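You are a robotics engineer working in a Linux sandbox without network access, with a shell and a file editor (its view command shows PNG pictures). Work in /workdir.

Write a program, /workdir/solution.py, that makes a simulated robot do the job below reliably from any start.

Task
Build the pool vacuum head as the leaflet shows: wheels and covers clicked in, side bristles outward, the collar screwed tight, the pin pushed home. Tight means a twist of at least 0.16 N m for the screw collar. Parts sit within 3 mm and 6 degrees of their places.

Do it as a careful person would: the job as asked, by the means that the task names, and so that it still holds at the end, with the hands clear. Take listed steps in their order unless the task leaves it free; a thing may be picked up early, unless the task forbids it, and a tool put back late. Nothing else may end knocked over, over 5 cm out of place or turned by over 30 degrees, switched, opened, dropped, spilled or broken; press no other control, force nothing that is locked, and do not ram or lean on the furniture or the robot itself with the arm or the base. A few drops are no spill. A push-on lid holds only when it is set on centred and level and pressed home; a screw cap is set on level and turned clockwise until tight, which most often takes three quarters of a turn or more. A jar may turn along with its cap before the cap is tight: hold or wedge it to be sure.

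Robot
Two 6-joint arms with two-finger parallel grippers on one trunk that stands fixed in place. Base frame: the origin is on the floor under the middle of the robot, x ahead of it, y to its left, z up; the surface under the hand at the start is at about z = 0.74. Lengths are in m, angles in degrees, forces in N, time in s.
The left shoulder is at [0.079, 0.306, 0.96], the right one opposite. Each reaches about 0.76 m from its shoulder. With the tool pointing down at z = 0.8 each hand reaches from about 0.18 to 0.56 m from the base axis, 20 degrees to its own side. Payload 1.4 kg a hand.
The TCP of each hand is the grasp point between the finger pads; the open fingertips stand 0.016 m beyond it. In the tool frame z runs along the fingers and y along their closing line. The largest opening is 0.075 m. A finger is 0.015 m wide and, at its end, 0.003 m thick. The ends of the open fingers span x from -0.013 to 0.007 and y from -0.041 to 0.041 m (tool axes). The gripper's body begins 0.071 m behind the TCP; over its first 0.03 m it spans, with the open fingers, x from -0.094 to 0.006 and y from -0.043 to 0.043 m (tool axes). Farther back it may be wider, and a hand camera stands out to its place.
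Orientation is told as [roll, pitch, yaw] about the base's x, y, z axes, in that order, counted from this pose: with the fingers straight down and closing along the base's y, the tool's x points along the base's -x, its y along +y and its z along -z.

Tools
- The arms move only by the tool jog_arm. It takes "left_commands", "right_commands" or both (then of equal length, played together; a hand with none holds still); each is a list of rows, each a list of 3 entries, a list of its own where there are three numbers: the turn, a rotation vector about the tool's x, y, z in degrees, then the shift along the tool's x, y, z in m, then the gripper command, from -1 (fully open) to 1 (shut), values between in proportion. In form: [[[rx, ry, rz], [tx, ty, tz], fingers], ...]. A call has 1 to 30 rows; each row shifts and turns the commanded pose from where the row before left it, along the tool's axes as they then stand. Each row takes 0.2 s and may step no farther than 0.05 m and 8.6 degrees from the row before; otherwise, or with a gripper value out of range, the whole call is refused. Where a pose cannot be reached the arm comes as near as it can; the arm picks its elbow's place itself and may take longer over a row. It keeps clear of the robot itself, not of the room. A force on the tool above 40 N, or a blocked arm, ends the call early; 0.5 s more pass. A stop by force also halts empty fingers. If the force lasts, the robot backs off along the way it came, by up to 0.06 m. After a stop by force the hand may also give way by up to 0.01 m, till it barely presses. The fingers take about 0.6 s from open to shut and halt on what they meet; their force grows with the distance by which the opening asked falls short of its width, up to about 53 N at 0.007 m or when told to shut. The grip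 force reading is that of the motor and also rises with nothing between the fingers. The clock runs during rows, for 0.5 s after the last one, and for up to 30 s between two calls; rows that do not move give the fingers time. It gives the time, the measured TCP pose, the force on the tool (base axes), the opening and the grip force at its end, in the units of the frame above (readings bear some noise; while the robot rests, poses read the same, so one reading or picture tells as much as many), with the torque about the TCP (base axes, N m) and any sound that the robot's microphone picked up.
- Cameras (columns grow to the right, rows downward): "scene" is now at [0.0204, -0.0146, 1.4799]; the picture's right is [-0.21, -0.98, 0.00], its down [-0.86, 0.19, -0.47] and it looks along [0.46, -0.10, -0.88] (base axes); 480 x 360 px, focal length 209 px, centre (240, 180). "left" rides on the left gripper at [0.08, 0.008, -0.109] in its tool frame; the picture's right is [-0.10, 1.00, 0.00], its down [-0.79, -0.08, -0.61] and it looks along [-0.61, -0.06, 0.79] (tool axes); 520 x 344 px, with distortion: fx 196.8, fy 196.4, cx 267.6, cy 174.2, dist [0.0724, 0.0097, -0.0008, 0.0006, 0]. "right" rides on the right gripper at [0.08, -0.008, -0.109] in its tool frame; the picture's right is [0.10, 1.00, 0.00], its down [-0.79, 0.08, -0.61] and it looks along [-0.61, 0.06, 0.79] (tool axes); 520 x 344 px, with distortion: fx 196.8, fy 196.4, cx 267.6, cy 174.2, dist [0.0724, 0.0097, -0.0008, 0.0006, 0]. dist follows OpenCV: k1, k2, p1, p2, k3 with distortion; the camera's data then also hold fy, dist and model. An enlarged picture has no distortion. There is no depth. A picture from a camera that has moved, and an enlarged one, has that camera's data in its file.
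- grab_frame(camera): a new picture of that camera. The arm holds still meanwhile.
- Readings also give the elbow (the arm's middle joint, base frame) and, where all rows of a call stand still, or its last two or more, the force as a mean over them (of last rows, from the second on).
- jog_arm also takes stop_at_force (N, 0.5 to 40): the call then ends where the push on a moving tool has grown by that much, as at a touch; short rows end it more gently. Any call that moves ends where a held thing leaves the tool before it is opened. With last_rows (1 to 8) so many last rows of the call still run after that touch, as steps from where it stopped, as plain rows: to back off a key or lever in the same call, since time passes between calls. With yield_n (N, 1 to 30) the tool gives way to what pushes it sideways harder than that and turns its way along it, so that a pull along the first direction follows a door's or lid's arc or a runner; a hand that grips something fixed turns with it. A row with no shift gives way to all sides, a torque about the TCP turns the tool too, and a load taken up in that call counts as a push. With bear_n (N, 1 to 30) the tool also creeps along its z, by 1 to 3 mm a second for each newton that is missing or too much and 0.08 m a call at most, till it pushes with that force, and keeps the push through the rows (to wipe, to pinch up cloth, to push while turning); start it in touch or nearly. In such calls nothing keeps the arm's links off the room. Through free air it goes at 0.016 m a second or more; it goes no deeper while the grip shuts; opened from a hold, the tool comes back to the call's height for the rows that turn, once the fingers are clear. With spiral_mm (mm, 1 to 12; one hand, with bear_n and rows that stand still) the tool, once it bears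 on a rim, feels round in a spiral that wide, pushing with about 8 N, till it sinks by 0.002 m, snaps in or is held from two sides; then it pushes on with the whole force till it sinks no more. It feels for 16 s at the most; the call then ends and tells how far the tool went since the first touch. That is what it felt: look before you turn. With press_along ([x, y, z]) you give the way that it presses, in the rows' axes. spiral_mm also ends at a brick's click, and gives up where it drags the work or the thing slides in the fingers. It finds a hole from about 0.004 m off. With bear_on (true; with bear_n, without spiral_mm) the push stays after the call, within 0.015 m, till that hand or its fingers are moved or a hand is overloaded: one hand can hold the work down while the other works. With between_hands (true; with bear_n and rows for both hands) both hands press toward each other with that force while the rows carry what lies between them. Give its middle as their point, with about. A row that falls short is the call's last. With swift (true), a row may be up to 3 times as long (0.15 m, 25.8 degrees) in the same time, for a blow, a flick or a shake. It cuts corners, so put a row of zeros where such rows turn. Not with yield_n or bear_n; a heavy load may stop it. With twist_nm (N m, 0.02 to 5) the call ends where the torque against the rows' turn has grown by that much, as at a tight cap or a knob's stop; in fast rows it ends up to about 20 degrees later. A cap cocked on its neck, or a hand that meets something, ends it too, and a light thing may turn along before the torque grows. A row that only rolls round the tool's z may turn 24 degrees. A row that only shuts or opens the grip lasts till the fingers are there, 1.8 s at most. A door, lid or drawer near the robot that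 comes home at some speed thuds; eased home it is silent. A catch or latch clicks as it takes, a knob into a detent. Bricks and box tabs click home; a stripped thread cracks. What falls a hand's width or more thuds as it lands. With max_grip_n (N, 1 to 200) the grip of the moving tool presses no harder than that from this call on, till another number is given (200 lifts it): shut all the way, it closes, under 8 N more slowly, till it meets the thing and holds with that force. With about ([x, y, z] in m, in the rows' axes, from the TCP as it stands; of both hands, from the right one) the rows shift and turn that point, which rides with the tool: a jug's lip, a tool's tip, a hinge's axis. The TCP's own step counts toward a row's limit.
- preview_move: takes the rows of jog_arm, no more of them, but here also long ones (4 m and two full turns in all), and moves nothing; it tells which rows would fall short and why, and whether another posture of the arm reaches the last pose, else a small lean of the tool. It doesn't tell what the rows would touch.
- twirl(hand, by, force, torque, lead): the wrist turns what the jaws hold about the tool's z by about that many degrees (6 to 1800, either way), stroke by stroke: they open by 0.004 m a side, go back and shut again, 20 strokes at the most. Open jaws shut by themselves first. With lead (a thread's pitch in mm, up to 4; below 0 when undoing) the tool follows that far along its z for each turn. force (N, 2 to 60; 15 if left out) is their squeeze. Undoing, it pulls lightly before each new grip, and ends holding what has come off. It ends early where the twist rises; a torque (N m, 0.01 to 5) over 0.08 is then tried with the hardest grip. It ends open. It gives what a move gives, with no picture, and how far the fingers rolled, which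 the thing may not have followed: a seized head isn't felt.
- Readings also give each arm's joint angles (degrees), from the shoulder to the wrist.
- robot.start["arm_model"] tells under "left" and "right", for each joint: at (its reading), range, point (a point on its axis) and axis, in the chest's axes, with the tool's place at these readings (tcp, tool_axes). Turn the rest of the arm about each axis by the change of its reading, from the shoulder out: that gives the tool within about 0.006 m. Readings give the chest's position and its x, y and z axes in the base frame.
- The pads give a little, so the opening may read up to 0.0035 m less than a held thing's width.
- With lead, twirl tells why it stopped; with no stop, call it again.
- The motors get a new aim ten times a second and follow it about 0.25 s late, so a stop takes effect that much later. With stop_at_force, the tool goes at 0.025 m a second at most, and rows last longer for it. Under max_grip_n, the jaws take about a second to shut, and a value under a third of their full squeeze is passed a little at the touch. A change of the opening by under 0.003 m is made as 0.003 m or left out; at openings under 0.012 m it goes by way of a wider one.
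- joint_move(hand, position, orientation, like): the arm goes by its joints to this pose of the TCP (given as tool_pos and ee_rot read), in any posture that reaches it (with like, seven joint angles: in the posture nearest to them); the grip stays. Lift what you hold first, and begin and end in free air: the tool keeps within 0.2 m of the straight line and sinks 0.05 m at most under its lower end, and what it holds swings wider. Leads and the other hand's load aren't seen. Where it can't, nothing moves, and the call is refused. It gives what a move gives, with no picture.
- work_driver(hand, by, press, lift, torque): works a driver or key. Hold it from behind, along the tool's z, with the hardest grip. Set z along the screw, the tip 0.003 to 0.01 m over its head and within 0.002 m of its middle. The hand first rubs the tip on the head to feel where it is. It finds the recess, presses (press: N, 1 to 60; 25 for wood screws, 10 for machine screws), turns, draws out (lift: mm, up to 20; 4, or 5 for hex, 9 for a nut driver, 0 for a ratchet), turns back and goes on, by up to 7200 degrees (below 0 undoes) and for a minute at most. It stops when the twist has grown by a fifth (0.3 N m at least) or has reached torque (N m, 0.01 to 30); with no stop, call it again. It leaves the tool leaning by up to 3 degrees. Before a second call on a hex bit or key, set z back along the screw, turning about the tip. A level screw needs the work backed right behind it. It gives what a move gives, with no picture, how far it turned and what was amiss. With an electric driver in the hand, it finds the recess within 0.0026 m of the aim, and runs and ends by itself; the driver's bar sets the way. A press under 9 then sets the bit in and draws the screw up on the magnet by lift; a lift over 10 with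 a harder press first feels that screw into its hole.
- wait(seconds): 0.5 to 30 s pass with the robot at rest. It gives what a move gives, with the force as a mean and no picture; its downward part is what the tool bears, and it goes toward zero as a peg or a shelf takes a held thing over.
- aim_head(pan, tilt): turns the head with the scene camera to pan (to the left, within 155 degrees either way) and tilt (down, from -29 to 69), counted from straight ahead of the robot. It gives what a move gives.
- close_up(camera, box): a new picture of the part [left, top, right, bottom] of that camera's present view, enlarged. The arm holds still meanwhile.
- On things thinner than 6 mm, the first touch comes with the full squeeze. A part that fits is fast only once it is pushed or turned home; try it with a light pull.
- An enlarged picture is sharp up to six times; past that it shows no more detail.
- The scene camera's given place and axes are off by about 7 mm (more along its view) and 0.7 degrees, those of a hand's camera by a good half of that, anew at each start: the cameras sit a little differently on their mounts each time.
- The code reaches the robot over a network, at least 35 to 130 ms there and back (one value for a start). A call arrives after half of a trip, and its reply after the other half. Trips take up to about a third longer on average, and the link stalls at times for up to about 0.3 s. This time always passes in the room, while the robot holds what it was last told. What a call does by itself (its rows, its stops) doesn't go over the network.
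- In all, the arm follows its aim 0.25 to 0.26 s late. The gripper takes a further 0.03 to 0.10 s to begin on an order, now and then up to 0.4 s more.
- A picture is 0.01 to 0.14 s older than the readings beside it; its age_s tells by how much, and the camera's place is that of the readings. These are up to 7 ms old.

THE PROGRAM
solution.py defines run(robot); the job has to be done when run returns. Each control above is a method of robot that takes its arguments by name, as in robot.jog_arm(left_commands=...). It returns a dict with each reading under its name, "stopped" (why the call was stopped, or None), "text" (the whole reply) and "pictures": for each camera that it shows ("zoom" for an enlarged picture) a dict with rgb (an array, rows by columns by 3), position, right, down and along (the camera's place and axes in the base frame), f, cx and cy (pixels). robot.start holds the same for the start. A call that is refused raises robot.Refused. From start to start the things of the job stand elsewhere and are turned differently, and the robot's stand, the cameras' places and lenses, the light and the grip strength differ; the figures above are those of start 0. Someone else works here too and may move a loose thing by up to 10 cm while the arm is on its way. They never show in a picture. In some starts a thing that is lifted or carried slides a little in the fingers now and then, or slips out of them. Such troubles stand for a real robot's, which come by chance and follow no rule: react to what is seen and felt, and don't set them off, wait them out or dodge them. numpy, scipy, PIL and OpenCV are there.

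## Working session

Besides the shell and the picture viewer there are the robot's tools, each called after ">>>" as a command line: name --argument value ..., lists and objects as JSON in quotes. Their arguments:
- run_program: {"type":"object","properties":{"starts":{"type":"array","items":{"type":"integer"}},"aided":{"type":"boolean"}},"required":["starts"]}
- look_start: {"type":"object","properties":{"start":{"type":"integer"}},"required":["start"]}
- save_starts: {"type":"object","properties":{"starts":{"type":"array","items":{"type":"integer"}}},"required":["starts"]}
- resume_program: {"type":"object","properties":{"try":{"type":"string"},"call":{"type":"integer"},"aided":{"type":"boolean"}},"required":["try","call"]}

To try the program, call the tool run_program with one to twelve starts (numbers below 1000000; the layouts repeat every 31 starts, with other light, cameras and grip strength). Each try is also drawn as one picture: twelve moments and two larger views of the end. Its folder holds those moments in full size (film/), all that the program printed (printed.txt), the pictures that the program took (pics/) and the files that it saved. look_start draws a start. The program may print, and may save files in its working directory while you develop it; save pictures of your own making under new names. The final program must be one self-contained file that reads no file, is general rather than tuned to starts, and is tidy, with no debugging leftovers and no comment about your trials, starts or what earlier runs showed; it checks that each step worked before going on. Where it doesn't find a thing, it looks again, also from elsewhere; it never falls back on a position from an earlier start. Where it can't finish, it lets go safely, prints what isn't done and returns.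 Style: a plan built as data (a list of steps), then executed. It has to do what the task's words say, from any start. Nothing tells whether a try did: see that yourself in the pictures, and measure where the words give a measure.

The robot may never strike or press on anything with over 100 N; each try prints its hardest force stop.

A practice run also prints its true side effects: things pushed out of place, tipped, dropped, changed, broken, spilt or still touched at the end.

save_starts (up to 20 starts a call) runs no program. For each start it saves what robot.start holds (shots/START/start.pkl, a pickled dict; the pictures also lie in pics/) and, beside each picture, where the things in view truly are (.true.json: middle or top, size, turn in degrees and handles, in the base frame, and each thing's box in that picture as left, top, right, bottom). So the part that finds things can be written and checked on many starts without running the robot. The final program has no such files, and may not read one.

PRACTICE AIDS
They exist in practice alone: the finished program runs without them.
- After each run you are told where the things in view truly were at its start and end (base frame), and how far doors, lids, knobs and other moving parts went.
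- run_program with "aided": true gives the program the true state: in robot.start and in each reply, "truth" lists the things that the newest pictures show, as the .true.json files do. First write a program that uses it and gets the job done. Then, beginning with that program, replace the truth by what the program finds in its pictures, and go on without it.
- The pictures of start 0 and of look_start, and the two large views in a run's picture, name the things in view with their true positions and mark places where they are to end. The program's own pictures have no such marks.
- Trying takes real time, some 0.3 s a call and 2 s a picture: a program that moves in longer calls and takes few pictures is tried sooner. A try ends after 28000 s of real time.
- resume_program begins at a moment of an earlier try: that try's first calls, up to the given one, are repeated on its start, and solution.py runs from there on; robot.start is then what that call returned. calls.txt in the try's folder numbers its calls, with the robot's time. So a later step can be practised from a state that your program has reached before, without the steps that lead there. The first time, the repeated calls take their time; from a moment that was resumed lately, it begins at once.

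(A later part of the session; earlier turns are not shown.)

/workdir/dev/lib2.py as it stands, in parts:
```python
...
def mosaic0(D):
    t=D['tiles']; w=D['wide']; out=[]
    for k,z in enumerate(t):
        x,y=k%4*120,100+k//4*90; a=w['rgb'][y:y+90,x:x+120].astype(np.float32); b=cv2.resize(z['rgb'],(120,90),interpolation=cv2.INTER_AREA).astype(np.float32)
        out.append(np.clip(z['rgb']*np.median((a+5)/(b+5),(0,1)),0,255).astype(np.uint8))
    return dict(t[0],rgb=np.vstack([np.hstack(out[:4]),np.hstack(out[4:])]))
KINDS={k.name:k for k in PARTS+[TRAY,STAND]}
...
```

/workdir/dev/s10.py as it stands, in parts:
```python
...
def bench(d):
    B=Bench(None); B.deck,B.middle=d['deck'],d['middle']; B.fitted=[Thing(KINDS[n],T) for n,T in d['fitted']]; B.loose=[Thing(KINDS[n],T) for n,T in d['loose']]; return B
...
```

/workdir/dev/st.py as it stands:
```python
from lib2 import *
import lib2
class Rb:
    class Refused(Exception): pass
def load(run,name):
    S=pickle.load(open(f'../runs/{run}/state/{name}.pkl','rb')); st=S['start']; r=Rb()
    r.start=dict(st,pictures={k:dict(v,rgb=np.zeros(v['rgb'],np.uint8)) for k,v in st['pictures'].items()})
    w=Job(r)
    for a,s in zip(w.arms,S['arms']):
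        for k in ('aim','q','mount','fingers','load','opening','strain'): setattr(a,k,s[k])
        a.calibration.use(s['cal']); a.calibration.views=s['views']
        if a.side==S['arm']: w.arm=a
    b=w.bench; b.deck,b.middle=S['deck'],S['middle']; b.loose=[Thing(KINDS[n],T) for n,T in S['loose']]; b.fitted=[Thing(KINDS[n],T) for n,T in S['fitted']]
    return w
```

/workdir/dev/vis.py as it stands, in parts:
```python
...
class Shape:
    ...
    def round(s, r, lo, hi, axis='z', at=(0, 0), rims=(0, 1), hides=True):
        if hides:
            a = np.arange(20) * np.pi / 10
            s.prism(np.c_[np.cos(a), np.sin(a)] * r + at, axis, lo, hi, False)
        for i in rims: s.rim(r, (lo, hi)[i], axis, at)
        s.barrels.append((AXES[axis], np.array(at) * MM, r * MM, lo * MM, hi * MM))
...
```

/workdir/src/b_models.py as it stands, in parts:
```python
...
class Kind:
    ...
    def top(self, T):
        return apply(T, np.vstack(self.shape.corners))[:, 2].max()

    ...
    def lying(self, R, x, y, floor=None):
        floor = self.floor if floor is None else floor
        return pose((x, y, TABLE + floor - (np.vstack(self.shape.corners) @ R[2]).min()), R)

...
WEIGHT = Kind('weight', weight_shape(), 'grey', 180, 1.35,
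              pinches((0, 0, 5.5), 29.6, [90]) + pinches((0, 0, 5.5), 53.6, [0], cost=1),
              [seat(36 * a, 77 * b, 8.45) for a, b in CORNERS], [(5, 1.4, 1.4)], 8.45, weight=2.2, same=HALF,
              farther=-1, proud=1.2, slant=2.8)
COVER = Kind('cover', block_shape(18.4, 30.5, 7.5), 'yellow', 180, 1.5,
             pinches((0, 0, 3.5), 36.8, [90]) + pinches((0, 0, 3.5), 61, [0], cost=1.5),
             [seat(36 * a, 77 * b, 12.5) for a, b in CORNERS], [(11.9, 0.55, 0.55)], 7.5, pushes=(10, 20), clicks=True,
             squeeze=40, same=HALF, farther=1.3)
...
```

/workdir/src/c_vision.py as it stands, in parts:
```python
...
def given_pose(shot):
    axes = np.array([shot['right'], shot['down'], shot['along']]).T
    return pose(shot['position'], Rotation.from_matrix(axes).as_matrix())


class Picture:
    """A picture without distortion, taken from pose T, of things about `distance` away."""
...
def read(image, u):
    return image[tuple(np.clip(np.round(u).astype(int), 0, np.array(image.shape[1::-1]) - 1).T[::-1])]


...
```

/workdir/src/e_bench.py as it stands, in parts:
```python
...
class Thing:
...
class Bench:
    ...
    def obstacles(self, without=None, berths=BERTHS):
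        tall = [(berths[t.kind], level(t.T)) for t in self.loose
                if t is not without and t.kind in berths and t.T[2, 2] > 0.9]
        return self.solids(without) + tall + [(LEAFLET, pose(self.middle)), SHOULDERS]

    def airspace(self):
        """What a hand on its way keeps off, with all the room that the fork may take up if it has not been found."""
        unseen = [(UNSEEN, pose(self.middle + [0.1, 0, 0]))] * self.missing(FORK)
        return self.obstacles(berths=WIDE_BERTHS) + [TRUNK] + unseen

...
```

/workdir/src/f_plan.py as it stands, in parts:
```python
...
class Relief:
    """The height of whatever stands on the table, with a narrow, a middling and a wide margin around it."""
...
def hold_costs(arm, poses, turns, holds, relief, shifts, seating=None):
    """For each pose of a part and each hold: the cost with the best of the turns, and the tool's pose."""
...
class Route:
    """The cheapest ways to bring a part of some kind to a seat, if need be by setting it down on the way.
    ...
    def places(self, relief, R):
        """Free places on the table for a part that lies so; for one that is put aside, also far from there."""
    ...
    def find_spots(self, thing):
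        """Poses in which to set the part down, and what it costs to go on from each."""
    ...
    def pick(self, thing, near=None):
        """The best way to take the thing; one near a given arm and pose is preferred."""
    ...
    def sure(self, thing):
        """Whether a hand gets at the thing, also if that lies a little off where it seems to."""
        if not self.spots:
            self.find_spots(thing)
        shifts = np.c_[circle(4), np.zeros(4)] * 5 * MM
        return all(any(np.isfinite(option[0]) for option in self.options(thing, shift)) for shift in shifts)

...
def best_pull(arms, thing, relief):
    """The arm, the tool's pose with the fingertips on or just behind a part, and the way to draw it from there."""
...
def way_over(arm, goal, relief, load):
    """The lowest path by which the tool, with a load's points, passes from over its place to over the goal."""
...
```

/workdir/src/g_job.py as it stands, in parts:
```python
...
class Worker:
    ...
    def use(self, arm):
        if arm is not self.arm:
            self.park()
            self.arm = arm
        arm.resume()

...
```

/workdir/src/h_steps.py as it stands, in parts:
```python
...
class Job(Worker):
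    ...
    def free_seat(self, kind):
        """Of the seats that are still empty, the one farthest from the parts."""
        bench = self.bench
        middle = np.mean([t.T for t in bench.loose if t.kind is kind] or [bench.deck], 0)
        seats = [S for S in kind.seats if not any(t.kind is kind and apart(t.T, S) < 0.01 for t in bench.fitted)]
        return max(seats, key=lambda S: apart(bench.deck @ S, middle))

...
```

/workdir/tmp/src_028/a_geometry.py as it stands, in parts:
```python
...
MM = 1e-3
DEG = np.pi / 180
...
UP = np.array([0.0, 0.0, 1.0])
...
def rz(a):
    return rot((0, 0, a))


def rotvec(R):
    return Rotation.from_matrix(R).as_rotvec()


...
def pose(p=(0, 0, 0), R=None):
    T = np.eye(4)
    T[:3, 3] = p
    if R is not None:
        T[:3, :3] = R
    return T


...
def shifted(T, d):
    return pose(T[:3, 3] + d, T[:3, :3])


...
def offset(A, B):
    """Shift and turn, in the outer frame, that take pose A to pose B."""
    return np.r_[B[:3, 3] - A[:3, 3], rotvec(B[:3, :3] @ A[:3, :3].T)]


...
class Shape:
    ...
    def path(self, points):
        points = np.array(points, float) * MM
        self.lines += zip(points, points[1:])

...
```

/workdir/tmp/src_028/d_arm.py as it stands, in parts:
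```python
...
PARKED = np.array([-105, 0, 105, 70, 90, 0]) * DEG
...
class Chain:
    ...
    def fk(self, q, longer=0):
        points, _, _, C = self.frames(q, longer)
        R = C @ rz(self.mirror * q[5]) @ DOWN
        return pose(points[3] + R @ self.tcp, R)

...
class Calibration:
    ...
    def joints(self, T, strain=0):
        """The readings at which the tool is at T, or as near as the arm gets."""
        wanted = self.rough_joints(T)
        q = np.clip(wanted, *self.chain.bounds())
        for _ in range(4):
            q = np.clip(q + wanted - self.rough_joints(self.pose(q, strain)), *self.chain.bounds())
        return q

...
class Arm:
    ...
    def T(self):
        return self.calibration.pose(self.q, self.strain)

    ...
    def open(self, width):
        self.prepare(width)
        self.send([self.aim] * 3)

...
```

```bash
cd /workdir/dev; cat > /tmp/r2.py <<'EOF'
from st import *
for run,nm,kind,xy in (('028_start21','11',COVER,(696,-391.5)),('028_start23','07',WEIGHT,(213,209.5)),('028_start29','07',WEIGHT,(209.7,355))):
    w=load(run,nm); b=w.bench
    th=[t for t in b.loose if t.kind is kind][0]
    th.T[:2,3]=np.array(xy)*MM
    seat=w.free_seat(kind); r=Route(b,w.arms,kind,seat); t0=time.time()
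    c,arm,hold,tool=r.pick(th); print(run,'cost',c,arm.side,hold.width,tool[:3,2],'sure',r.sure(th),'%.1fs'%(time.time()-t0))
    if np.isfinite(c):
        above = shifted(tool, UP * max(0.04, kind.top(th.T) + 0.045 - tool[2, 3]))
        for start in (None,PARKED):
            if start is not None: arm.q=start
            try:
                a,v,e=way_over(arm,above,Relief(b.airspace()),np.zeros((0,3))); print('  way z',[round(arm.calibration.pose(q)[2,3],3) for q in (a,v,e)],e/DEG,'off',(arm.calibration.pose(e)-above)[:3,3]*1e3, 'q tool',arm.calibration.joints(tool)/DEG)
            except Trouble as e: print('  ',e)
    if not r.sure(th): print('  pull',best_pull(w.arms,th,Relief(b.obstacles(th)))[2])
print(arm.chain.limits/DEG)
EOF
PYTHONPATH=.:$PYTHONPATH python /tmp/r2.py
```

```text
028_start21 cost 13.481986245980044 right 0.061 [ 0.46 -0.45 -0.77] sure False 0.7s
  way z [np.float64(0.932), np.float64(0.932), np.float64(0.925)] [ -3.04  61.37  28.76  58.3  115.89  34.3 ] off [-31.77   1.81 124.33] q tool [ -3.    75.59  38.65  32.76 115.91  34.34]
  way z [np.float64(0.973), np.float64(0.919), np.float64(0.8)] [ -3.01  72.79  35.13  39.12 115.91  34.33] off [-0.  0. -0.] q tool [ -3.    75.59  38.65  32.76 115.91  34.34]
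  pull [-0.07 -0.02 -0.  ]
028_start23 cost 2.9732330576974277 left 0.0296 [-0.16 -0.06 -0.98] sure True 0.7s
  way z [np.float64(0.82), np.float64(0.816), np.float64(0.816)] [ 16.03  13.34 134.03  44.92  85.4   33.37] off [ 0. -0. 12.] q tool [ 16.16  23.42 137.27  31.54  85.38  33.5 ]
  way z [np.float64(0.972), np.float64(0.89), np.float64(0.816)] [ 16.03  13.34 134.03  44.92  85.4   33.37] off [ 0. -0. 12.] q tool [ 16.16  23.42 137.27  31.54  85.38  33.5 ]
028_start29 cost 8.740527511086396 left 0.0536 [-0.31  0.16 -0.94] sure True 0.8s
  way z [np.float64(0.82), np.float64(0.813), np.float64(0.804)] [ -2.51  19.58 134.68  45.15  98.38 -26.08] off [0. 0. 0.] q tool [ -2.54  27.92 136.2   35.26  98.39 -26.11]
  way z [np.float64(0.968), np.float64(0.875), np.float64(0.804)] [ -2.51  19.58 134.68  45.15  98.38 -26.08] off [0. 0. 0.] q tool [ -2.54  27.92 136.2   35.26  98.39 -26.11]
[[-148.  -88.    2.  -88.    2. -118.]
 [ 173.  118.  175.   88.  178.  118.]]
```

```bash
cd /workdir/dev; cat > /tmp/r3.py <<'EOF'
from st import *
P=[]
for st in range(31):
    f=f'../tmp/over{st}.pkl'
    g=sorted(glob.glob(f'../runs/02[678]_start*/state/00.pkl'))
    src=None
    for x in g:
        n=int(x.split('start')[1].split('/')[0])
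        if n%31==st: src=x
    if src is None: print(st,'none'); continue
    S=pickle.load(open(src,'rb'))
    L=[(n,T) for n,T in S['loose']]
    P+=[(st,n,*(T[:2,3]*1e3),*(S['middle'][:2]*1e3)) for n,T in L]
    a=np.array([T[:2,3] for n,T in L])*1e3
    print(st,src[8:20],'deck',np.round(S['middle'][:2]*1e3),'x',a[:,0].min().round(),a[:,0].max().round(),'y',a[:,1].min().round(),a[:,1].max().round(),len(L))
pickle.dump(P,open('../tmp/places.pkl','wb'))
EOF
PYTHONPATH=.:$PYTHONPATH python /tmp/r3.py; ls ../tmp/over*.pkl | tr '\n' ' '; ls ../runs | tail -50 | tr '\n' ' '
```

```text
0 027_start186 deck [ 354. -134.] x 212.0 641.0 y -614.0 396.0 21
1 027_start187 deck [ 399. -113.] x 265.0 646.0 y -648.0 450.0 21
2 026_start157 deck [363. -86.] x 164.0 610.0 y -744.0 456.0 21
3 027_start189 deck [367.  44.] x 271.0 621.0 y -465.0 585.0 21
4 027_start190 deck [445. -43.] x 316.0 668.0 y -488.0 453.0 21
5 028_start191 deck [408.  62.] x 270.0 705.0 y -406.0 619.0 21
6 026_start161 deck [377. 115.] x 229.0 629.0 y -348.0 686.0 21
7 none
8 027_start194 deck [413.   6.] x 305.0 710.0 y -452.0 545.0 21
9 none
10 027_start196 deck [ 426. -141.] x 288.0 761.0 y -590.0 351.0 21
11 026_start166 deck [386.  28.] x 237.0 636.0 y -445.0 502.0 21
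12 027_start198 deck [ 392. -118.] x 261.0 620.0 y -627.0 432.0 21
13 026_start168 deck [327.  13.] x 198.0 597.0 y -541.0 468.0 21
14 027_start200 deck [384. -93.] x 251.0 635.0 y -614.0 494.0 21
15 026_start170 deck [ 384. -173.] x 247.0 631.0 y -712.0 377.0 21
16 027_start202 deck [377. 105.] x 241.0 677.0 y -406.0 643.0 21
17 none
18 027_start204 deck [376.  31.] x 247.0 629.0 y -429.0 548.0 21
19 027_start205 deck [ 439. -108.] x 224.0 696.0 y -541.0 459.0 21
20 028_start20/ deck [382. -96.] x 248.0 673.0 y -585.0 430.0 21
21 028_start21/ deck [395. -38.] x 265.0 697.0 y -579.0 516.0 21
22 028_start22/ deck [382. -25.] x 256.0 626.0 y -534.0 513.0 21
23 028_start23/ deck [338.  -2.] x 212.0 599.0 y -374.0 535.0 21
24 028_start24/ deck [456. -22.] x 335.0 689.0 y -543.0 476.0 21
25 028_start25/ deck [382.  36.] x 222.0 611.0 y -511.0 586.0 21
26 028_start26/ deck [382.  23.] x 255.0 626.0 y -401.0 560.0 21
27 028_start27/ deck [447. -36.] x 310.0 702.0 y -552.0 512.0 21
28 028_start28/ deck [ 392. -110.] x 262.0 609.0 y -606.0 432.0 21
29 028_start29/ deck [341.   2.] x 200.0 557.0 y -530.0 526.0 21
30 028_start30/ deck [444. -21.] x 310.0 698.0 y -527.0 549.0 21
../tmp/over31.pkl ../tmp/over32.pkl ../tmp/over33.pkl ../tmp/over34.pkl ../tmp/over35.pkl ../tmp/over36.pkl ../tmp/over37.pkl ../tmp/over38.pkl ../tmp/over39.pkl ../tmp/over40.pkl ../tmp/over41.pkl ../tmp/over42.pkl ../tmp/over43.pkl ../tmp/over44.pkl ../tmp/over45.pkl ../tmp/over46.pkl ../tmp/over47.pkl ../tmp/over48.pkl ../tmp/over49.pkl ../tmp/over50.pkl 022_start31 023_start31 024_start124 024_start127 024_start128 024_start129 024_start131 024_start134 024_start136 024_start141 025_start156 025_start157 025_start159 025_start161 025_start163 025_start166 025_start168 025_start170 026_start156 026_start157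 026_start159 026_start161 026_start163 026_start166 026_start168 026_start170 027_start186 027_start187 027_start189 027_start190 027_start191 027_start194 027_start196 027_start198 027_start200 027_start202 027_start204 027_start205 028_start191 028_start20 028_start21 028_start22 028_start23 028_start24 028_start25 028_start26 028_start27 028_start28 028_start29 028_start30 
```

```bash
cd /workdir/dev; cat > /tmp/r4.py <<'EOF'
from st import *
kinds=[KINDS[k] for k in sys.argv[1:]]
w=load('028_start23','00'); b=w.bench
for a in w.arms: a.calibration.use(a.calibration.values*0)
b.loose=[]; 
print('deck',b.deck[:3,3])
for kind in kinds:
    seat=kind.seats[0]; r=Route(b,w.arms,kind,seat)
    dummy=Thing(kind,kind.lying(np.eye(3),.5,.5)); b.loose=[dummy]; r.find_spots(dummy)
    relief=Relief(b.obstacles(dummy)); print(kind.name)
    ys=np.arange(0,.66,.03); xs=np.r_[np.arange(.17,.26,.015),np.arange(.56,.76,.025)]
    yaws=range(0,max(1,min(180,kind.period)),15)
    print('     ',' '.join('%2d'%round(y*100) for y in ys))
    for x in xs:
        poses=[kind.lying(rz(a*DEG),x,y) for y in ys for a in yaws]
        c=np.min([ (np.concatenate([hold_costs(arm,poses[j:j+len(yaws)],kind.same,r.holds,relief,r.LIFTS)[0] for j in range(0,len(poses),len(yaws))])+r.spots[2][i]).min(1) for i,arm in enumerate(w.arms)],0).reshape(len(ys),-1)
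        print('%.3f'%x,' '.join(' .' if np.isfinite(row).all() else '%2d'%(~np.isfinite(row)).sum() for row in c),flush=True)
EOF
(PYTHONPATH=.:$PYTHONPATH OMP_NUM_THREADS=1 python /tmp/r4.py weight brush collar ring > /tmp/o1.txt 2>&1 & PYTHONPATH=.:$PYTHONPATH OMP_NUM_THREADS=1 python /tmp/r4.py cover swivel fork pin > /tmp/o2.txt 2>&1; wait); cat /tmp/o1.txt /tmp/o2.txt
```

```text
deck [ 0.34 -0.    0.76]
weight
       0  3  6  9 12 15 18 21 24 27 30 33 36 39 42 45 48 51 54 57 60 63 66
0.170 12 12 12 12 12 12 12 12 12 12 12 12 12 12 12 12 12 12 12 12 12 12 12
0.185 10 10 10 10 10 10 10 10 10 10 10 10 10 10 10 10 10 10 10 10 10 10 10
0.200  6  4  4  2  4  4  4  4  2  2  2  2  2  2  2  2  2  2  2  2  2  4  4
0.215  .  .  .  .  .  .  .  .  .  .  .  .  .  .  .  .  .  .  .  .  .  .  .
0.230  .  .  .  .  .  .  .  .  .  .  .  .  .  .  .  .  .  .  .  .  .  .  .
0.245 10 10 10  9  9  8  2  .  .  .  .  .  .  .  .  .  .  .  .  .  .  .  .
0.560  2  2  3  .  .  .  .  .  .  .  .  .  .  .  .  .  .  .  .  .  .  .  .
0.585 12 12 12 12 12 12 12 10  2  .  .  .  .  .  .  .  .  .  .  .  .  .  .
0.610 12 12 12 12 12 12 12 12  9  .  .  .  .  .  .  .  .  .  .  .  .  .  2
0.635 12 12 12 12 12 12 12 12 12  6  .  .  .  .  .  .  .  .  .  .  2  2  6
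0.660 12 12 12 12 12 12 12 12 12  8  .  .  .  .  .  .  .  .  .  2  4  6 12
0.685 12 12 12 12 12 12 12 12 12 10  2  .  .  .  .  .  2  2  4  6 12 12 12
0.710 12 12 12 12 12 12 12 12 12 12  6  2  2  .  2  2  6  6 12 12 12 12 12
0.735 12 12 12 12 12 12 12 12 12 12  8  6  6  8  8 10 12 12 12 12 12 12 12
brush
       0  3  6  9 12 15 18 21 24 27 30 33 36 39 42 45 48 51 54 57 60 63 66
0.170 12 12 12 12 12 12 12 12 12 12 12 12 12 12 12 12 12 12 12 12 12 12 12
0.185 10 10 10 10 10 10 10 10 10 10 10 10 10 10 10 10 10 10 10 10 10 10 10
0.200  6  4  4  2  3  3  3  3  2  2  2  2  2  2  2  2  2  2  2  2  2  4  4
0.215  .  .  .  .  .  .  .  .  .  .  .  .  .  .  .  .  .  .  .  .  .  .  .
0.230  .  .  .  .  .  .  .  .  .  .  .  .  .  .  .  .  .  .  .  .  .  .  .
0.245  .  .  .  .  .  .  .  .  .  .  .  .  .  .  .  .  .  .  .  .  .  .  .
0.560  1  1  .  .  .  .  .  .  .  .  .  .  .  .  .  .  .  .  .  .  .  .  .
0.585 12 12 12 12 12 12 12  9  2  .  .  .  .  .  .  .  .  .  .  .  .  .  .
0.610 12 12 12 12 12 12 12 12  9  1  .  .  .  .  .  .  .  .  .  .  .  .  2
0.635 12 12 12 12 12 12 12 12 12  6  .  .  .  .  .  .  .  .  .  .  2  2  6
0.660 12 12 12 12 12 12 12 12 12  8  .  .  .  .  .  .  .  .  .  2  4  6 12
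0.685 12 12 12 12 12 12 12 12 12 10  2  .  .  .  .  .  2  2  4  7 12 12 12
0.710 12 12 12 12 12 12 12 12 12 12  6  2  2  .  2  4  6  6 12 12 12 12 12
0.735 12 12 12 12 12 12 12 12 12 12  8  6  6  8  8 10 12 12 12 12 12 12 12
collar
       0  3  6  9 12 15 18 21 24 27 30 33 36 39 42 45 48 51 54 57 60 63 66
0.170  1  1  1  1  1  1  1  1  1  1  1  1  1  1  1  1  1  1  1  1  1  1  1
0.185  .  .  .  .  .  .  .  .  1  1  1  1  1  .  .  .  .  .  .  .  .  .  .
0.200  .  .  .  .  .  .  .  .  .  1  1  1  .  .  .  .  .  .  .  .  .  .  .
0.215  .  .  .  .  .  .  .  .  .  .  .  .  .  .  .  .  .  .  .  .  .  .  .
0.230  .  .  .  .  .  .  .  .  .  .  .  .  .  .  .  .  .  .  .  .  .  .  .
0.245  .  .  .  .  .  .  .  .  .  .  .  .  .  .  .  .  .  .  .  .  .  .  .
0.560  .  .  .  .  .  .  .  .  .  .  .  .  .  .  .  .  .  .  .  .  .  .  .
0.585  1  1  1  1  1  1  1  .  .  .  .  .  .  .  .  .  .  .  .  .  .  .  .
0.610  1  1  1  1  1  1  1  1  1  .  .  .  .  .  .  .  .  .  .  .  .  .  1
0.635  1  1  1  1  1  1  1  1  1  .  .  .  .  .  .  .  .  .  .  .  .  1  1
0.660  1  1  1  1  1  1  1  1  1  1  .  .  .  .  .  .  .  .  .  1  1  1  1
0.685  1  1  1  1  1  1  1  1  1  1  .  .  .  .  .  .  .  1  1  1  1  1  1
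0.710  1  1  1  1  1  1  1  1  1  1  .  .  .  1  1  1  1  1  1  1  1  1  1
0.735  1  1  1  1  1  1  1  1  1  1  1  1  1  1  1  1  1  1  1  1  1  1  1
ring
       0  3  6  9 12 15 18 21 24 27 30 33 36 39 42 45 48 51 54 57 60 63 66
0.170  1  1  1  1  1  1  1  1  1  1  1  1  1  1  1  1  1  1  1  1  1  1  1
0.185  .  .  .  .  .  .  .  .  .  1  1  1  .  .  .  .  .  .  .  .  .  .  .
0.200  .  .  .  .  .  .  .  .  .  .  .  .  .  .  .  .  .  .  .  .  .  .  .
0.215  .  .  .  .  .  .  .  .  .  .  .  .  .  .  .  .  .  .  .  .  .  .  .
0.230  .  .  .  .  .  .  .  .  .  .  .  .  .  .  .  .  .  .  .  .  .  .  .
0.245  .  .  .  .  .  .  .  .  .  .  .  .  .  .  .  .  .  .  .  .  .  .  .
0.560  .  .  .  .  .  .  .  .  .  .  .  .  .  .  .  .  .  .  .  .  .  .  .
0.585  1  1  1  1  1  1  1  .  .  .  .  .  .  .  .  .  .  .  .  .  .  .  .
0.610  1  1  1  1  1  1  1  1  1  .  .  .  .  .  .  .  .  .  .  .  .  .  1
0.635  1  1  1  1  1  1  1  1  1  .  .  .  .  .  .  .  .  .  .  .  .  1  1
0.660  1  1  1  1  1  1  1  1  1  1  .  .  .  .  .  .  .  .  .  1  1  1  1
0.685  1  1  1  1  1  1  1  1  1  1  .  .  .  .  .  .  .  1  1  1  1  1  1
0.710  1  1  1  1  1  1  1  1  1  1  .  .  1  1  1  1  1  1  1  1  1  1  1
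0.735  1  1  1  1  1  1  1  1  1  1  1  1  1  1  1  1  1  1  1  1  1  1  1
deck [ 0.34 -0.    0.76]
cover
       0  3  6  9 12 15 18 21 24 27 30 33 36 39 42 45 48 51 54 57 60 63 66
0.170 12 12 12 12 12 12 12 12 12 12 12 12 12 12 12 12 12 12 12 12 12 12 12
0.185 10 10 10 10 10 10 10 10 10 10 10 10 10 10 10 10 10 10 10 10 10 10 10
0.200 12 10  6  2  4  4  4  4  2  2  2  2  2  2  2  2  2  2  2  2  2  4  4
0.215  .  .  .  .  .  .  .  .  .  .  .  .  .  .  .  .  .  .  .  .  .  .  .
0.230  4  4  4  4  4  4  .  .  .  .  .  .  .  .  .  .  .  .  .  .  .  .  .
0.245 12 12 12 12 12 12  3  .  .  .  .  .  .  .  .  .  .  .  .  .  .  .  .
0.560  2  2  3  .  .  .  .  .  .  .  .  .  .  .  .  .  .  .  .  .  .  .  .
0.585 12 12 12 12 12 12 12  8  2  .  .  .  .  .  .  .  .  .  .  .  .  .  .
0.610 12 12 12 12 12 12 12 12  9  1  .  .  .  .  .  .  .  .  .  .  .  .  2
0.635 12 12 12 12 12 12 12 12 12  6  .  .  .  .  .  .  .  .  .  .  2  2  6
0.660 12 12 12 12 12 12 12 12 12  8  .  .  .  .  .  .  .  .  .  2  4  6 12
0.685 12 12 12 12 12 12 12 12 12 10  2  .  .  .  .  .  2  2  4  6 12 12 12
0.710 12 12 12 12 12 12 12 12 12 12  6  2  2  .  2  2  6  6 12 12 12 12 12
0.735 12 12 12 12 12 12 12 12 12 12  8  6  6  8  8 10 12 12 12 12 12 12 12
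swivel
       0  3  6  9 12 15 18 21 24 27 30 33 36 39 42 45 48 51 54 57 60 63 66
0.170  1  1  1  1  1  1  1  1  1  1  1  1  1  1  1  1  1  1  1  1  1  1  1
0.185  .  .  .  .  .  .  .  .  .  .  .  .  .  .  .  .  .  .  .  .  .  .  .
0.200  .  .  .  .  .  .  .  .  .  .  .  .  .  .  .  .  .  .  .  .  .  .  .
0.215  .  .  .  .  .  .  .  .  .  .  .  .  .  .  .  .  .  .  .  .  .  .  .
0.230  .  .  .  .  .  .  .  .  .  .  .  .  .  .  .  .  .  .  .  .  .  .  .
0.245  .  .  .  .  .  .  .  .  .  .  .  .  .  .  .  .  .  .  .  .  .  .  .
0.560  .  .  .  .  .  .  .  .  .  .  .  .  .  .  .  .  .  .  .  .  .  .  .
0.585  1  1  1  1  1  1  1  .  .  .  .  .  .  .  .  .  .  .  .  .  .  .  .
0.610  1  1  1  1  1  1  1  1  .  .  .  .  .  .  .  .  .  .  .  .  .  .  .
0.635  1  1  1  1  1  1  1  1  1  .  .  .  .  .  .  .  .  .  .  .  .  .  .
0.660  1  1  1  1  1  1  1  1  1  .  .  .  .  .  .  .  .  .  .  .  .  .  1
0.685  1  1  1  1  1  1  1  1  1  .  .  .  .  .  .  .  .  .  .  .  1  1  1
0.710  1  1  1  1  1  1  1  1  1  1  .  .  .  .  .  .  .  .  1  1  1  1  1
0.735  1  1  1  1  1  1  1  1  1  1  .  .  .  .  .  1  1  1  1  1  1  1  1
fork
       0  3  6  9 12 15 18 21 24 27 30 33 36 39 42 45 48 51 54 57 60 63 66
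0.170 12 12 12 12 12 12 12 12 12 12 12 12 12 12 12 12 12 12 12 12 12 12 12
0.185  2  2  2  2  2  2  2  2  2  2  2  2  2  2  2  2  2  2  2  2  2  2  2
0.200  .  .  .  .  .  .  .  .  .  .  .  .  .  .  .  .  .  .  .  .  .  .  .
0.215  .  .  .  .  .  .  .  .  .  .  .  .  .  .  .  .  .  .  .  .  .  .  .
0.230  .  .  .  .  .  .  .  .  .  .  .  .  .  .  .  .  .  .  .  .  .  .  .
0.245  .  .  .  .  .  .  .  .  .  .  .  .  .  .  .  .  .  .  .  .  .  .  .
0.560  .  .  .  .  .  .  .  .  .  .  .  .  .  .  .  .  .  .  .  .  .  .  .
0.585  .  .  .  .  .  .  .  .  .  .  .  .  .  .  .  .  .  .  .  .  .  .  .
0.610 12 12 12 12 12 12 12 12  .  .  .  .  .  .  .  .  .  .  .  .  .  .  .
0.635 12 12 12 12 12 12 12 12 12  .  .  .  .  .  .  .  .  .  .  .  .  .  1
0.660 12 12 12 12 12 12 12 12 12  .  .  .  .  .  .  .  .  .  .  .  . 12 12
0.685 12 12 12 12 12 12 12 12 12  3  .  .  .  .  .  .  .  .  . 11 12 12 12
0.710 12 12 12 12 12 12 12 12 12 12  .  .  .  .  .  .  . 12 12 12 12 12 12
0.735 12 12 12 12 12 12 12 12 12 12  .  .  . 12 12 12 12 12 12 12 12 12 12
pin
       0  3  6  9 12 15 18 21 24 27 30 33 36 39 42 45 48 51 54 57 60 63 66
0.170 12 12 12 12 12 12 12 12 12 12 12 12 12 12 12 12 12 12 12 12 12 12 12
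0.185 11 11 11 11 11 11 11 11 11 11 11 11 11 11 11 11 11 11 11 11 11 11 11
0.200 12 12 10  8  8  9  8  8  8  7  7  7  7  7  7  7  7  7  7  7  7  8  8
0.215  5  5  5  5  5  5  5  5  5  5  5  5  5  5  5  5  5  5  5  5  5  5  5
0.230  3  2  1  1  2  1  1  2  2  2  1  1  1  1  1  1  1  1  1  1  3  3  3
0.245 12 12 12 11 11 11  8  .  .  .  .  .  .  .  .  .  .  .  .  .  .  .  .
0.560  2  2  3  1  1  2  2  .  .  .  .  .  .  .  .  .  1  2  2  3  3  4  4
0.585 12 12 12 12 12 12 12 12  7  3  1  1  1  1  1  1  2  2  3  3  5  5  6
0.610 12 12 12 12 12 12 12 12 11  6  3  3  3  2  3  3  3  4  4  4  5  6  7
0.635 12 12 12 12 12 12 12 12 12  9  6  4  4  4  3  3  4  4  4  6  7  7  9
0.660 12 12 12 12 12 12 12 12 12 10  6  6  5  4  4  5  5  6  6  7  8  9 12
0.685 12 12 12 12 12 12 12 12 12 11  7  6  6  6  6  6  7  7  8  9 12 12 12
0.710 12 12 12 12 12 12 12 12 12 12  9  7  7  6  7  7  9  9 12 12 12 12 12
0.735 12 12 12 12 12 12 12 12 12 12 10  9  9 10 10 11 12 12 12 12 12 12 12
```

```bash
cd /workdir/dev; python - <<'EOF'
import pickle,numpy as np
P=pickle.load(open('../tmp/places.pkl','rb'))
import collections
D=collections.defaultdict(list)
for st,n,x,y,dx,dy in P: D[n].append((round(x-dx),round(y-dy),round(x),round(y),st))
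for n,v in D.items():
    a=np.array(v); print(n,'rel x',a[:,0].min(),a[:,0].max(),'abs x',np.sort(a[:,2])[[0,1,2,-3,-2,-1]],'|rel y|',abs(a[:,1]).min(),abs(a[:,1]).max())
print(sorted(D['pin'],key=lambda v:v[2]))
EOF
cd ..; grep -il "someone\|moved" runs/02[5678]_*/printed.txt | head -3; grep -h "has been moved\|not where it was" runs/02[5678]_*/log.txt | cut -c1-100 | sed 's/^ *[0-9]* *[0-9]* //' | sort | uniq -c
```

```text
fork rel x 94 189 abs x [454 455 499 579 588 596] |rel y| 158 224
swivel rel x -56 247 abs x [401 478 486 622 631 644] |rel y| 1 284
collar rel x 92 212 abs x [445 463 482 606 611 617] |rel y| 8 328
tray rel x -3 55 abs x [360 360 367 480 480 493] |rel y| 233 316
cover rel x -133 335 abs x [224 225 227 697 702 761] |rel y| 193 547
ring rel x 139 187 abs x [478 490 497 601 611 633] |rel y| 119 174
stand rel x -65 182 abs x [375 473 487 596 605 632] |rel y| 119 270
brush rel x -120 242 abs x [251 262 275 617 668 689] |rel y| 212 555
weight rel x -149 297 abs x [209 212 237 698 705 710] |rel y| 202 586
wheel rel x -215 290 abs x [164 198 212 674 688 696] |rel y| 8 658
pin rel x -148 300 abs x [200 229 247 636 642 677] |rel y| 153 534
[(-141, -153, 200, -151, 29), (-148, -211, 229, -96, 6), (-129, -251, 247, -220, 18), (-125, -371, 257, -467, 20), (-130, -266, 261, -384, 12), (-88, -260, 275, -346, 2), (-108, -534, 287, -572, 21), (-41, -486, 341, -450, 25), (27, -441, 354, -428, 13), (-45, -469, 363, -406, 5), (-14, -387, 379, -497, 28), (4, -444, 386, -469, 22), (54, -247, 392, -249, 23), (27, -335, 394, -291, 3), (69, -405, 453, -498, 14), (78, -243, 460, -219, 26), (65, -228, 478, -222, 8), (71, -389, 497, -530, 10), (50, -521, 507, -543, 24), (84, -252, 529, -295, 4), (90, -283, 534, -304, 30), (238, -254, 591, -388, 0), (198, -268, 597, -381, 1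), (232, -292, 616, -464, 15), (174, -264, 621, -300, 27), (250, -325, 636, -297, 11), (203, -305, 642, -413, 19), (300, -324, 677, -218, 16)]
     19 TROUBLE Lost('the fork is not where it was') 
      1 TROUBLE Lost('the pin is not where it was') 
      2 TROUBLE Lost('the ring is not where it was') 
      3 TROUBLE Lost('the weight is not where it was') 
     15 TROUBLE Lost('the wheel is not where it was') 
      1 TROUBLE Trouble('the wheel has been moved') 
```

```bash
cd /workdir/dev; python - <<'EOF'
import json,glob
for st in (29,6,18):
  for f in glob.glob(f'../shots/{st}/pics/*scene.true.json'):
    d=json.load(open(f))
    for t in (d if isinstance(d,list) else d.get('things',d)):
        if 'pin' in str(t)[:60] or 'deck' in str(t)[:60] or 'head' in str(t)[:60]: print(st,t)
EOF
cat > /tmp/r5.py <<'EOF'
from st import *
for st in range(20,31):
    S=pickle.load(open(f'../runs/028_start{st}/state/00.pkl','rb'))
    pickle.dump((S['deck'],S['middle'],S['loose']),open(f'../tmp/over{st}.pkl','wb'))
w=load('028_start29','00')
for t in w.bench.loose: print(t.kind.name,t.T[:3,3]*1e3,rotvec(t.T[:3,:3])/DEG)
EOF
PYTHONPATH=.:$PYTHONPATH python /tmp/r5.py; ls ../shots | tr '\n' ' '; ls ../runs/028_start29 ../runs/028_start29/film
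```

```text
6 {'name': 'vacuum head deck', 'centre': [0.381, 0.106, 0.771], 'size': [0.36, 0.15, 0.063], 'yaw': -90.0, 'tilt': 0, 'foot_top_z': [0.74, 0.803], 'box': [180, 149, 281, 200]}
6 {'name': 'fork pin', 'centre': [0.241, -0.117, 0.748], 'size': [0.049, 0.016, 0.016], 'yaw': 125.0, 'tilt': 0, 'foot_top_z': [0.74, 0.756], 'box': [280, 217, 294, 226]}
18 {'name': 'vacuum head deck', 'centre': [0.381, 0.035, 0.771], 'size': [0.36, 0.15, 0.063], 'yaw': -90.0, 'tilt': 0, 'foot_top_z': [0.74, 0.803], 'box': [176, 152, 288, 200]}
18 {'name': 'fork pin', 'centre': [0.262, -0.205, 0.748], 'size': [0.049, 0.016, 0.016], 'yaw': -116.0, 'tilt': 0, 'foot_top_z': [0.74, 0.756], 'box': [299, 210, 315, 220]}
fork [ 498.52 -168.59  801.87] [-0.07  0.27  3.77]
swivel [533.68   3.32 768.86] [-0.1   0.22  0.01]
collar [ 444.96 -101.67  751.72] [0.17 0.21 0.22]
tray [395.98 254.83 739.36] [-0.07  0.38 12.05]
cover [ 499.77 -364.04  747.24] [ 0.49 -0.11 45.98]
cover [ 296.31 -316.15  747.11] [ -0.2    0.33 -36.55]
cover [ 471.89 -234.76  747.32] [  0.16   0.17 -46.07]
cover [ 247.11 -238.56  747.1 ] [ -0.14   0.31 -83.1 ]
pin [ 200.2  -150.88  747.62] [   0.05    0.24 -138.67]
ring [504.65 147.33 755.89] [ 0.04 -0.14 -0.  ]
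stand [499.37 147.57 740.13] [ 0.18 -0.04 -3.85]
brush [ 327.68 -417.48  751.86] [  -0.14    0.45 -124.07]
brush [ 320.35 -529.82  751.76] [ -0.23   0.55 -96.44]
weight [208.97 355.53 748.42] [ -0.07   0.06 -28.11]
wheel [238.35 185.71 756.79] [ 61.51   5.98 -23.02]
weight [275.08 403.66 748.06] [ 0.08  0.06 51.93]
weight [527.82 526.   748.31] [ 0.21 -0.17 82.38]
wheel [557.47 225.11 759.88] [  0.12  -0.04 -36.44]
wheel [533.06 354.25 760.08] [-0.01 -0.01 45.98]
weight [372.07 485.16 748.35] [  0.04   0.06 -87.52]
wheel [218.43 486.92 759.96] [ 0.01  0.01 84.54]
0 1 10 11 12 13 14 15 16 17 18 19 2 3 4 5 6 7 8 9 ../runs/028_start29:
calls.txt
data.pkl
film
film.png
log.txt
ov
pics
printed.txt
solution.py
state

../runs/028_start29/film:
00_0s.png
01_29s.png
02_66s.png
03_97s.png
04_162s.png
05_220s.png
06_304s.png
07_380s.png
08_523s.png
09_645s.png
10_838s.png
11_892s.png
```

>>> save_starts --starts '[20,21,22,23,24,25,26,27,28,29,30]'

```text
shots/20: start.pkl, pics/000_scene.true.json, pics/000_right.true.json, pics/000_left.true.json
shots/21: start.pkl, pics/000_scene.true.json, pics/000_right.true.json, pics/000_left.true.json
shots/22: start.pkl, pics/000_scene.true.json, pics/000_right.true.json, pics/000_left.true.json
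shots/23: start.pkl, pics/000_scene.true.json, pics/000_right.true.json, pics/000_left.true.json
shots/24: start.pkl, pics/000_scene.true.json, pics/000_right.true.json, pics/000_left.true.json
shots/25: start.pkl, pics/000_scene.true.json, pics/000_right.true.json, pics/000_left.true.json
shots/26: start.pkl, pics/000_scene.true.json, pics/000_right.true.json, pics/000_left.true.json
shots/27: start.pkl, pics/000_scene.true.json, pics/000_right.true.json, pics/000_left.true.json
shots/28: start.pkl, pics/000_scene.true.json, pics/000_right.true.json, pics/000_left.true.json
shots/29: start.pkl, pics/000_scene.true.json, pics/000_right.true.json, pics/000_left.true.json
shots/30: start.pkl, pics/000_scene.true.json, pics/000_right.true.json, pics/000_left.true.json
```

```bash
cd /workdir/dev; python - <<'EOF'
import json,glob
for st in range(31):
  for f in glob.glob(f'../shots/{st}/pics/*scene.true.json'):
    d=json.load(open(f))
    L=d if isinstance(d,list) else d.get('things',d)
    print(st,[(t['name'][:14],t['centre'][:2],t['yaw']) for t in L if t['centre'][0]<0.25 or 'deck' in t['name']])
EOF
```

```text
0 [('vacuum head de', [0.346, -0.141], -90.0), ('vacuum wheel', [0.205, 0.05], 114.0), ('weight cover', [0.231, -0.479], 1.0)]
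1 [('vacuum head de', [0.381, -0.106], -90.0)]
2 [('vacuum head de', [0.346, -0.071], -90.0), ('side brush', [0.243, -0.505], 28.0)]
3 [('vacuum head de', [0.381, 0.035], -90.0)]
4 [('vacuum head de', [0.452, -0.035], -90.0)]
5 [('vacuum head de', [0.416, 0.071], -90.0)]
6 [('vacuum head de', [0.381, 0.106], -90.0), ('ballast weight', [0.247, 0.318], 143.0), ('fork pin', [0.241, -0.117], 125.0)]
7 [('vacuum head de', [0.416, 0.0], -90.0)]
8 [('vacuum head de', [0.416, 0.0], -90.0)]
9 [('vacuum head de', [0.381, 0.035], -90.0), ('ballast weight', [0.246, 0.447], -12.0)]
10 [('vacuum head de', [0.416, -0.141], -90.0)]
11 [('vacuum head de', [0.381, 0.035], -90.0), ('ballast weight', [0.232, 0.342], 77.0)]
12 [('vacuum head de', [0.381, -0.106], -90.0), ('ballast weight', [0.249, 0.294], -131.0)]
13 [('vacuum head de', [0.346, 0.0], -90.0), ('vacuum wheel', [0.216, 0.425], 139.0)]
14 [('vacuum head de', [0.381, -0.106], -90.0)]
15 [('vacuum head de', [0.381, -0.177], -90.0), ('vacuum wheel', [0.241, 0.029], 149.0)]
16 [('vacuum head de', [0.381, 0.106], -90.0), ('vacuum wheel', [0.247, 0.501], -51.0)]
17 [('vacuum head de', [0.381, -0.035], -90.0)]
18 [('vacuum head de', [0.381, 0.035], -90.0), ('ballast weight', [0.249, 0.349], -132.0)]
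19 [('vacuum head de', [0.452, -0.106], -90.0)]
20 [('vacuum head de', [0.381, -0.106], -90.0), ('vacuum wheel', [0.248, 0.094], 22.0)]
21 [('vacuum head de', [0.381, -0.035], -90.0)]
22 [('vacuum head de', [0.381, -0.035], -90.0)]
23 [('vacuum head de', [0.346, 0.0], -90.0), ('ballast weight', [0.217, 0.211], -160.0), ('weight cover', [0.236, -0.352], 90.0)]
24 [('vacuum head de', [0.452, -0.035], -90.0)]
25 [('vacuum head de', [0.381, 0.035], -90.0), ('vacuum wheel', [0.22, 0.315], 134.0)]
26 [('vacuum head de', [0.381, 0.035], -90.0)]
27 [('vacuum head de', [0.452, -0.035], -90.0)]
28 [('vacuum head de', [0.381, -0.106], -90.0)]
29 [('vacuum head de', [0.346, 0.0], -90.0), ('ballast weight', [0.212, 0.352], -118.0), ('fork pin', [0.214, -0.164], 132.0), ('vacuum wheel', [0.241, 0.183], -131.0), ('vacuum wheel', [0.22, 0.483], -6.0)]
30 [('vacuum head de', [0.452, -0.035], -90.0)]
```

```bash
cd /workdir/dev; (OMP_NUM_THREADS=1 timeout 550 python mock.py 29 21 23 25 20 22 > /tmp/m1.txt 2>&1 & OMP_NUM_THREADS=1 timeout 550 python mock.py 24 26 27 28 30 > /tmp/m2.txt 2>&1; wait); cat /tmp/m1.txt /tmp/m2.txt
```

```text
Traceback (most recent call last):
  File "/workdir/dev/mock.py", line 78, in <module>
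    D=pickle.load(open(glob.glob(f'../runs/*_start{st}/scene.pkl')[0],'rb')); m=mosaic0(D); lib2.mosaic=lambda r: Picture(m,given_pose(m),.85)
                       ~~~~~~~~~~~~~~~~~~~~~~~~~~~~~~~~~~~~~~~~~~~^^^
IndexError: list index out of range
Traceback (most recent call last):
  File "/workdir/dev/mock.py", line 78, in <module>
    D=pickle.load(open(glob.glob(f'../runs/*_start{st}/scene.pkl')[0],'rb')); m=mosaic0(D); lib2.mosaic=lambda r: Picture(m,given_pose(m),.85)
                       ~~~~~~~~~~~~~~~~~~~~~~~~~~~~~~~~~~~~~~~~~~~^^^
IndexError: list index out of range
```

```bash
cd /workdir/dev; python - <<'EOF'
import re
s=open('mock.py').read()
s=s.replace("""    D=pickle.load(open(glob.glob(f'../runs/*_start{st}/scene.pkl')[0],'rb')); m=mosaic0(D); lib2.mosaic=lambda r: Picture(m,given_pose(m),.85)
""","""    if not os.path.exists(f'../tmp/over{st}.pkl'): D=pickle.load(open(glob.glob(f'../runs/*_start{st}/scene.pkl')[0],'rb')); m=mosaic0(D); lib2.mosaic=lambda r: Picture(m,given_pose(m),.85)
""")
open('mock.py','w').write(s)
EOF
cat > /tmp/r6.py <<'EOF'
from st import *
for run in sorted(glob.glob('../runs/02[678]_*')):
    try: w=load(run[8:],'00')
    except Exception as e: continue
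    o=[]
    for a in w.arms:
        for q in ([0,25,135,30,90,0],[40,28,125,35,90,60]):
            q=np.array(q)*DEG; o.append(np.round(offset(a.chain.fk(q),a.calibration.pose(q))/U).astype(int)[[0,1,2,4]])
    print(run[8:],*o)
EOF
PYTHONPATH=.:$PYTHONPATH python /tmp/r6.py; cd ..; grep -h "out of reach" runs/02[5678]_*/log.txt | cut -c1-200 | head -30
```

```text
026_start156 [ 6 -4  3  2] [8 6 2 2] [ 8 -1 -1 -2] [ 5  1  0 -1]
026_start157 [ 22 -12   0  -1] [ 22 -14  -2  -2] [ 18 -15   3   2] [ 21 -24   1   2]
026_start159 [0 6 2 2] [ 2 13 -1  2] [4 5 4 4] [ 8 -5  0  1]
026_start161 [0 9 2 2] [ 1 18  0  2] [1 7 1 0] [ 1  7 -1  0]
026_start163 [15 -1 -2 -5] [ 6 -8 -1 -2] [ 8  0 -2 -3] [ 7  5 -1 -1]
026_start166 [ 7 -5 -3 -5] [  2 -17  -2  -4] [ 8 -8 -1 -2] [ 9 -3 -3 -3]
026_start168 [-12  11  -1  -2] [-16   7   0  -1] [-17  13   2   1] [-15   7  -1   1]
026_start170 [11  7  5  4] [12 21  1  3] [6 6 2 1] [10  2  0  1]
027_start186 [12  9  3  3] [14 16  0  2] [12  8 -3 -4] [ 8 18 -1 -2]
027_start187 [21 -8  2  2] [22  0  1  2] [21 -8 -1 -2] [18 -5  0 -1]
027_start189 [-10   8  -3  -4] [-17  -2   0  -2] [-13   8   1   0] [-10   4  -1   0]
027_start190 [-5 -9  2  2] [-3 -1 -1  2] [-2 -9  4  4] [  3 -20   0   1]
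027_start191 [-6 -9 -1 -2] [ -8 -11  -1  -2] [-5 -9  1  1] [ -4 -14  -1   1]
027_start194 [ 0  5 -3 -4] [-5 -4 -1 -2] [ 3  5 -1 -3] [-2  9 -1 -1]
027_start196 [11 -3  3  2] [12  4  2  2] [15 -2  3  4] [ 16 -14   0   3]
027_start198 [ 16 -12   1   0] [14 -8  0  1] [ 15 -11   1   1] [ 17 -15  -1   0]
027_start200 [ 3 10  3  2] [ 3 18  2  3] [ 7 14  3  1] [8 6 1 1]
027_start202 [0 0 1 1] [ 3  4 -2 -1] [ 3 -2 -1 -2] [-1  1  0 -1]
027_start204 [ 4 -3  2  1] [ 3  3 -1  0] [-10  -3   1  -2] [-5 -3 -2 -3]
027_start205 [-7 -2  3  2] [-5  8  1  2] [-11   0   0  -1] [-12  -1   1   0]
028_start191 [-5 -9  0 -3] [ -7 -11  -1  -2] [-4 -9  2  1] [ -3 -14   0   1]
028_start20 [ 1  7  2 -1] [ 1 10  0 -1] [5 8 1 2] [ 7  1 -1  0]
028_start21 [15 -5  4  2] [20  7  1  2] [19 -2  1  0] [17 -4  0  1]
028_start22 [3 9 3 2] [ 6 18  1  1] [ 3 11 -1 -2] [ 0 13  0 -1]
028_start23 [-1 -2 -2 -4] [-8 -8 -1 -2] [-10  -2   0  -2] [-9 -2 -2 -2]
028_start24 [ 5 12  3  3] [11 22 -2  1] [15 10  0 -2] [10 12 -1 -2]
028_start25 [6 0 2 0] [4 1 2 1] [ 2  1 -2 -5] [-1 11 -1 -4]
028_start26 [  4 -12   1   0] [  4 -11   0   0] [  7 -12   1   0] [  7 -13   0   0]
028_start27 [-4 -2 -1 -2] [-5 -4 -1 -1] [ 0 -3  2  1] [ 2 -7 -1 -1]
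028_start28 [17 -4  1 -1] [17 -2 -1 -2] [13 -5 -2 -3] [14 -1 -3 -3]
028_start29 [ 1  3  0 -1] [ 1  3 -2 -2] [-2  4  4  3] [ 1 -7  2  3]
028_start30 [-6 17 -1 -4] [-6 10 -1 -4] [-6 17  1 -1] [-7 13  1  0]
 220   516 KEYS {'right hand out of reach, approached as far as the arm can': "row 4 (row 4: the arm would meet the robot's body; short by 0.004 m and 1.0 degrees)"}
 221   517 TROUBLE Halted('right hand out of reach, approached as far as the arm can') 
 330   673 TROUBLE Trouble('the brush is out of reach') 
1048  2227 TROUBLE Trouble('the pin is out of reach') 
1054  2236 TROUBLE Trouble('the pin is out of reach') 
1060  2245 TROUBLE Trouble('the pin is out of reach') 
1066  2254 TROUBLE Trouble('the pin is out of reach') 
1072  2263 TROUBLE Trouble('the pin is out of reach') 
1078  2272 TROUBLE Trouble('the pin is out of reach') 
1084  2281 TROUBLE Trouble('the pin is out of reach') 
1090  2290 TROUBLE Trouble('the pin is out of reach') 
1096  2300 TROUBLE Trouble('the pin is out of reach') 
 544  1120 TROUBLE Trouble('the cover is out of reach') 
 550  1140 TROUBLE Trouble('the cover is out of reach') 
 556  1161 TROUBLE Trouble('the cover is out of reach') 
 562  1178 TROUBLE Trouble('the cover is out of reach') 
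 568  1198 TROUBLE Trouble('the cover is out of reach') 
 574  1218 TROUBLE Trouble('the cover is out of reach') 
 580  1239 TROUBLE Trouble('the cover is out of reach') 
 586  1258 TROUBLE Trouble('the cover is out of reach') 
 595  1294 TROUBLE Trouble('the cover is out of reach') 
 601  1314 TROUBLE Trouble('the cover is out of reach') 
 607  1336 TROUBLE Trouble('the cover is out of reach') 
 613  1354 TROUBLE Trouble('the cover is out of reach') 
 619  1374 TROUBLE Trouble('the cover is out of reach') 
 625  1394 TROUBLE Trouble('the cover is out of reach') 
 631  1412 TROUBLE Trouble('the cover is out of reach') 
 637  1429 TROUBLE Trouble('the cover is out of reach') 
 643  1448 TROUBLE Trouble('the cover is out of reach') 
 649  1470 TROUBLE Trouble('the cover is out of reach') 
```

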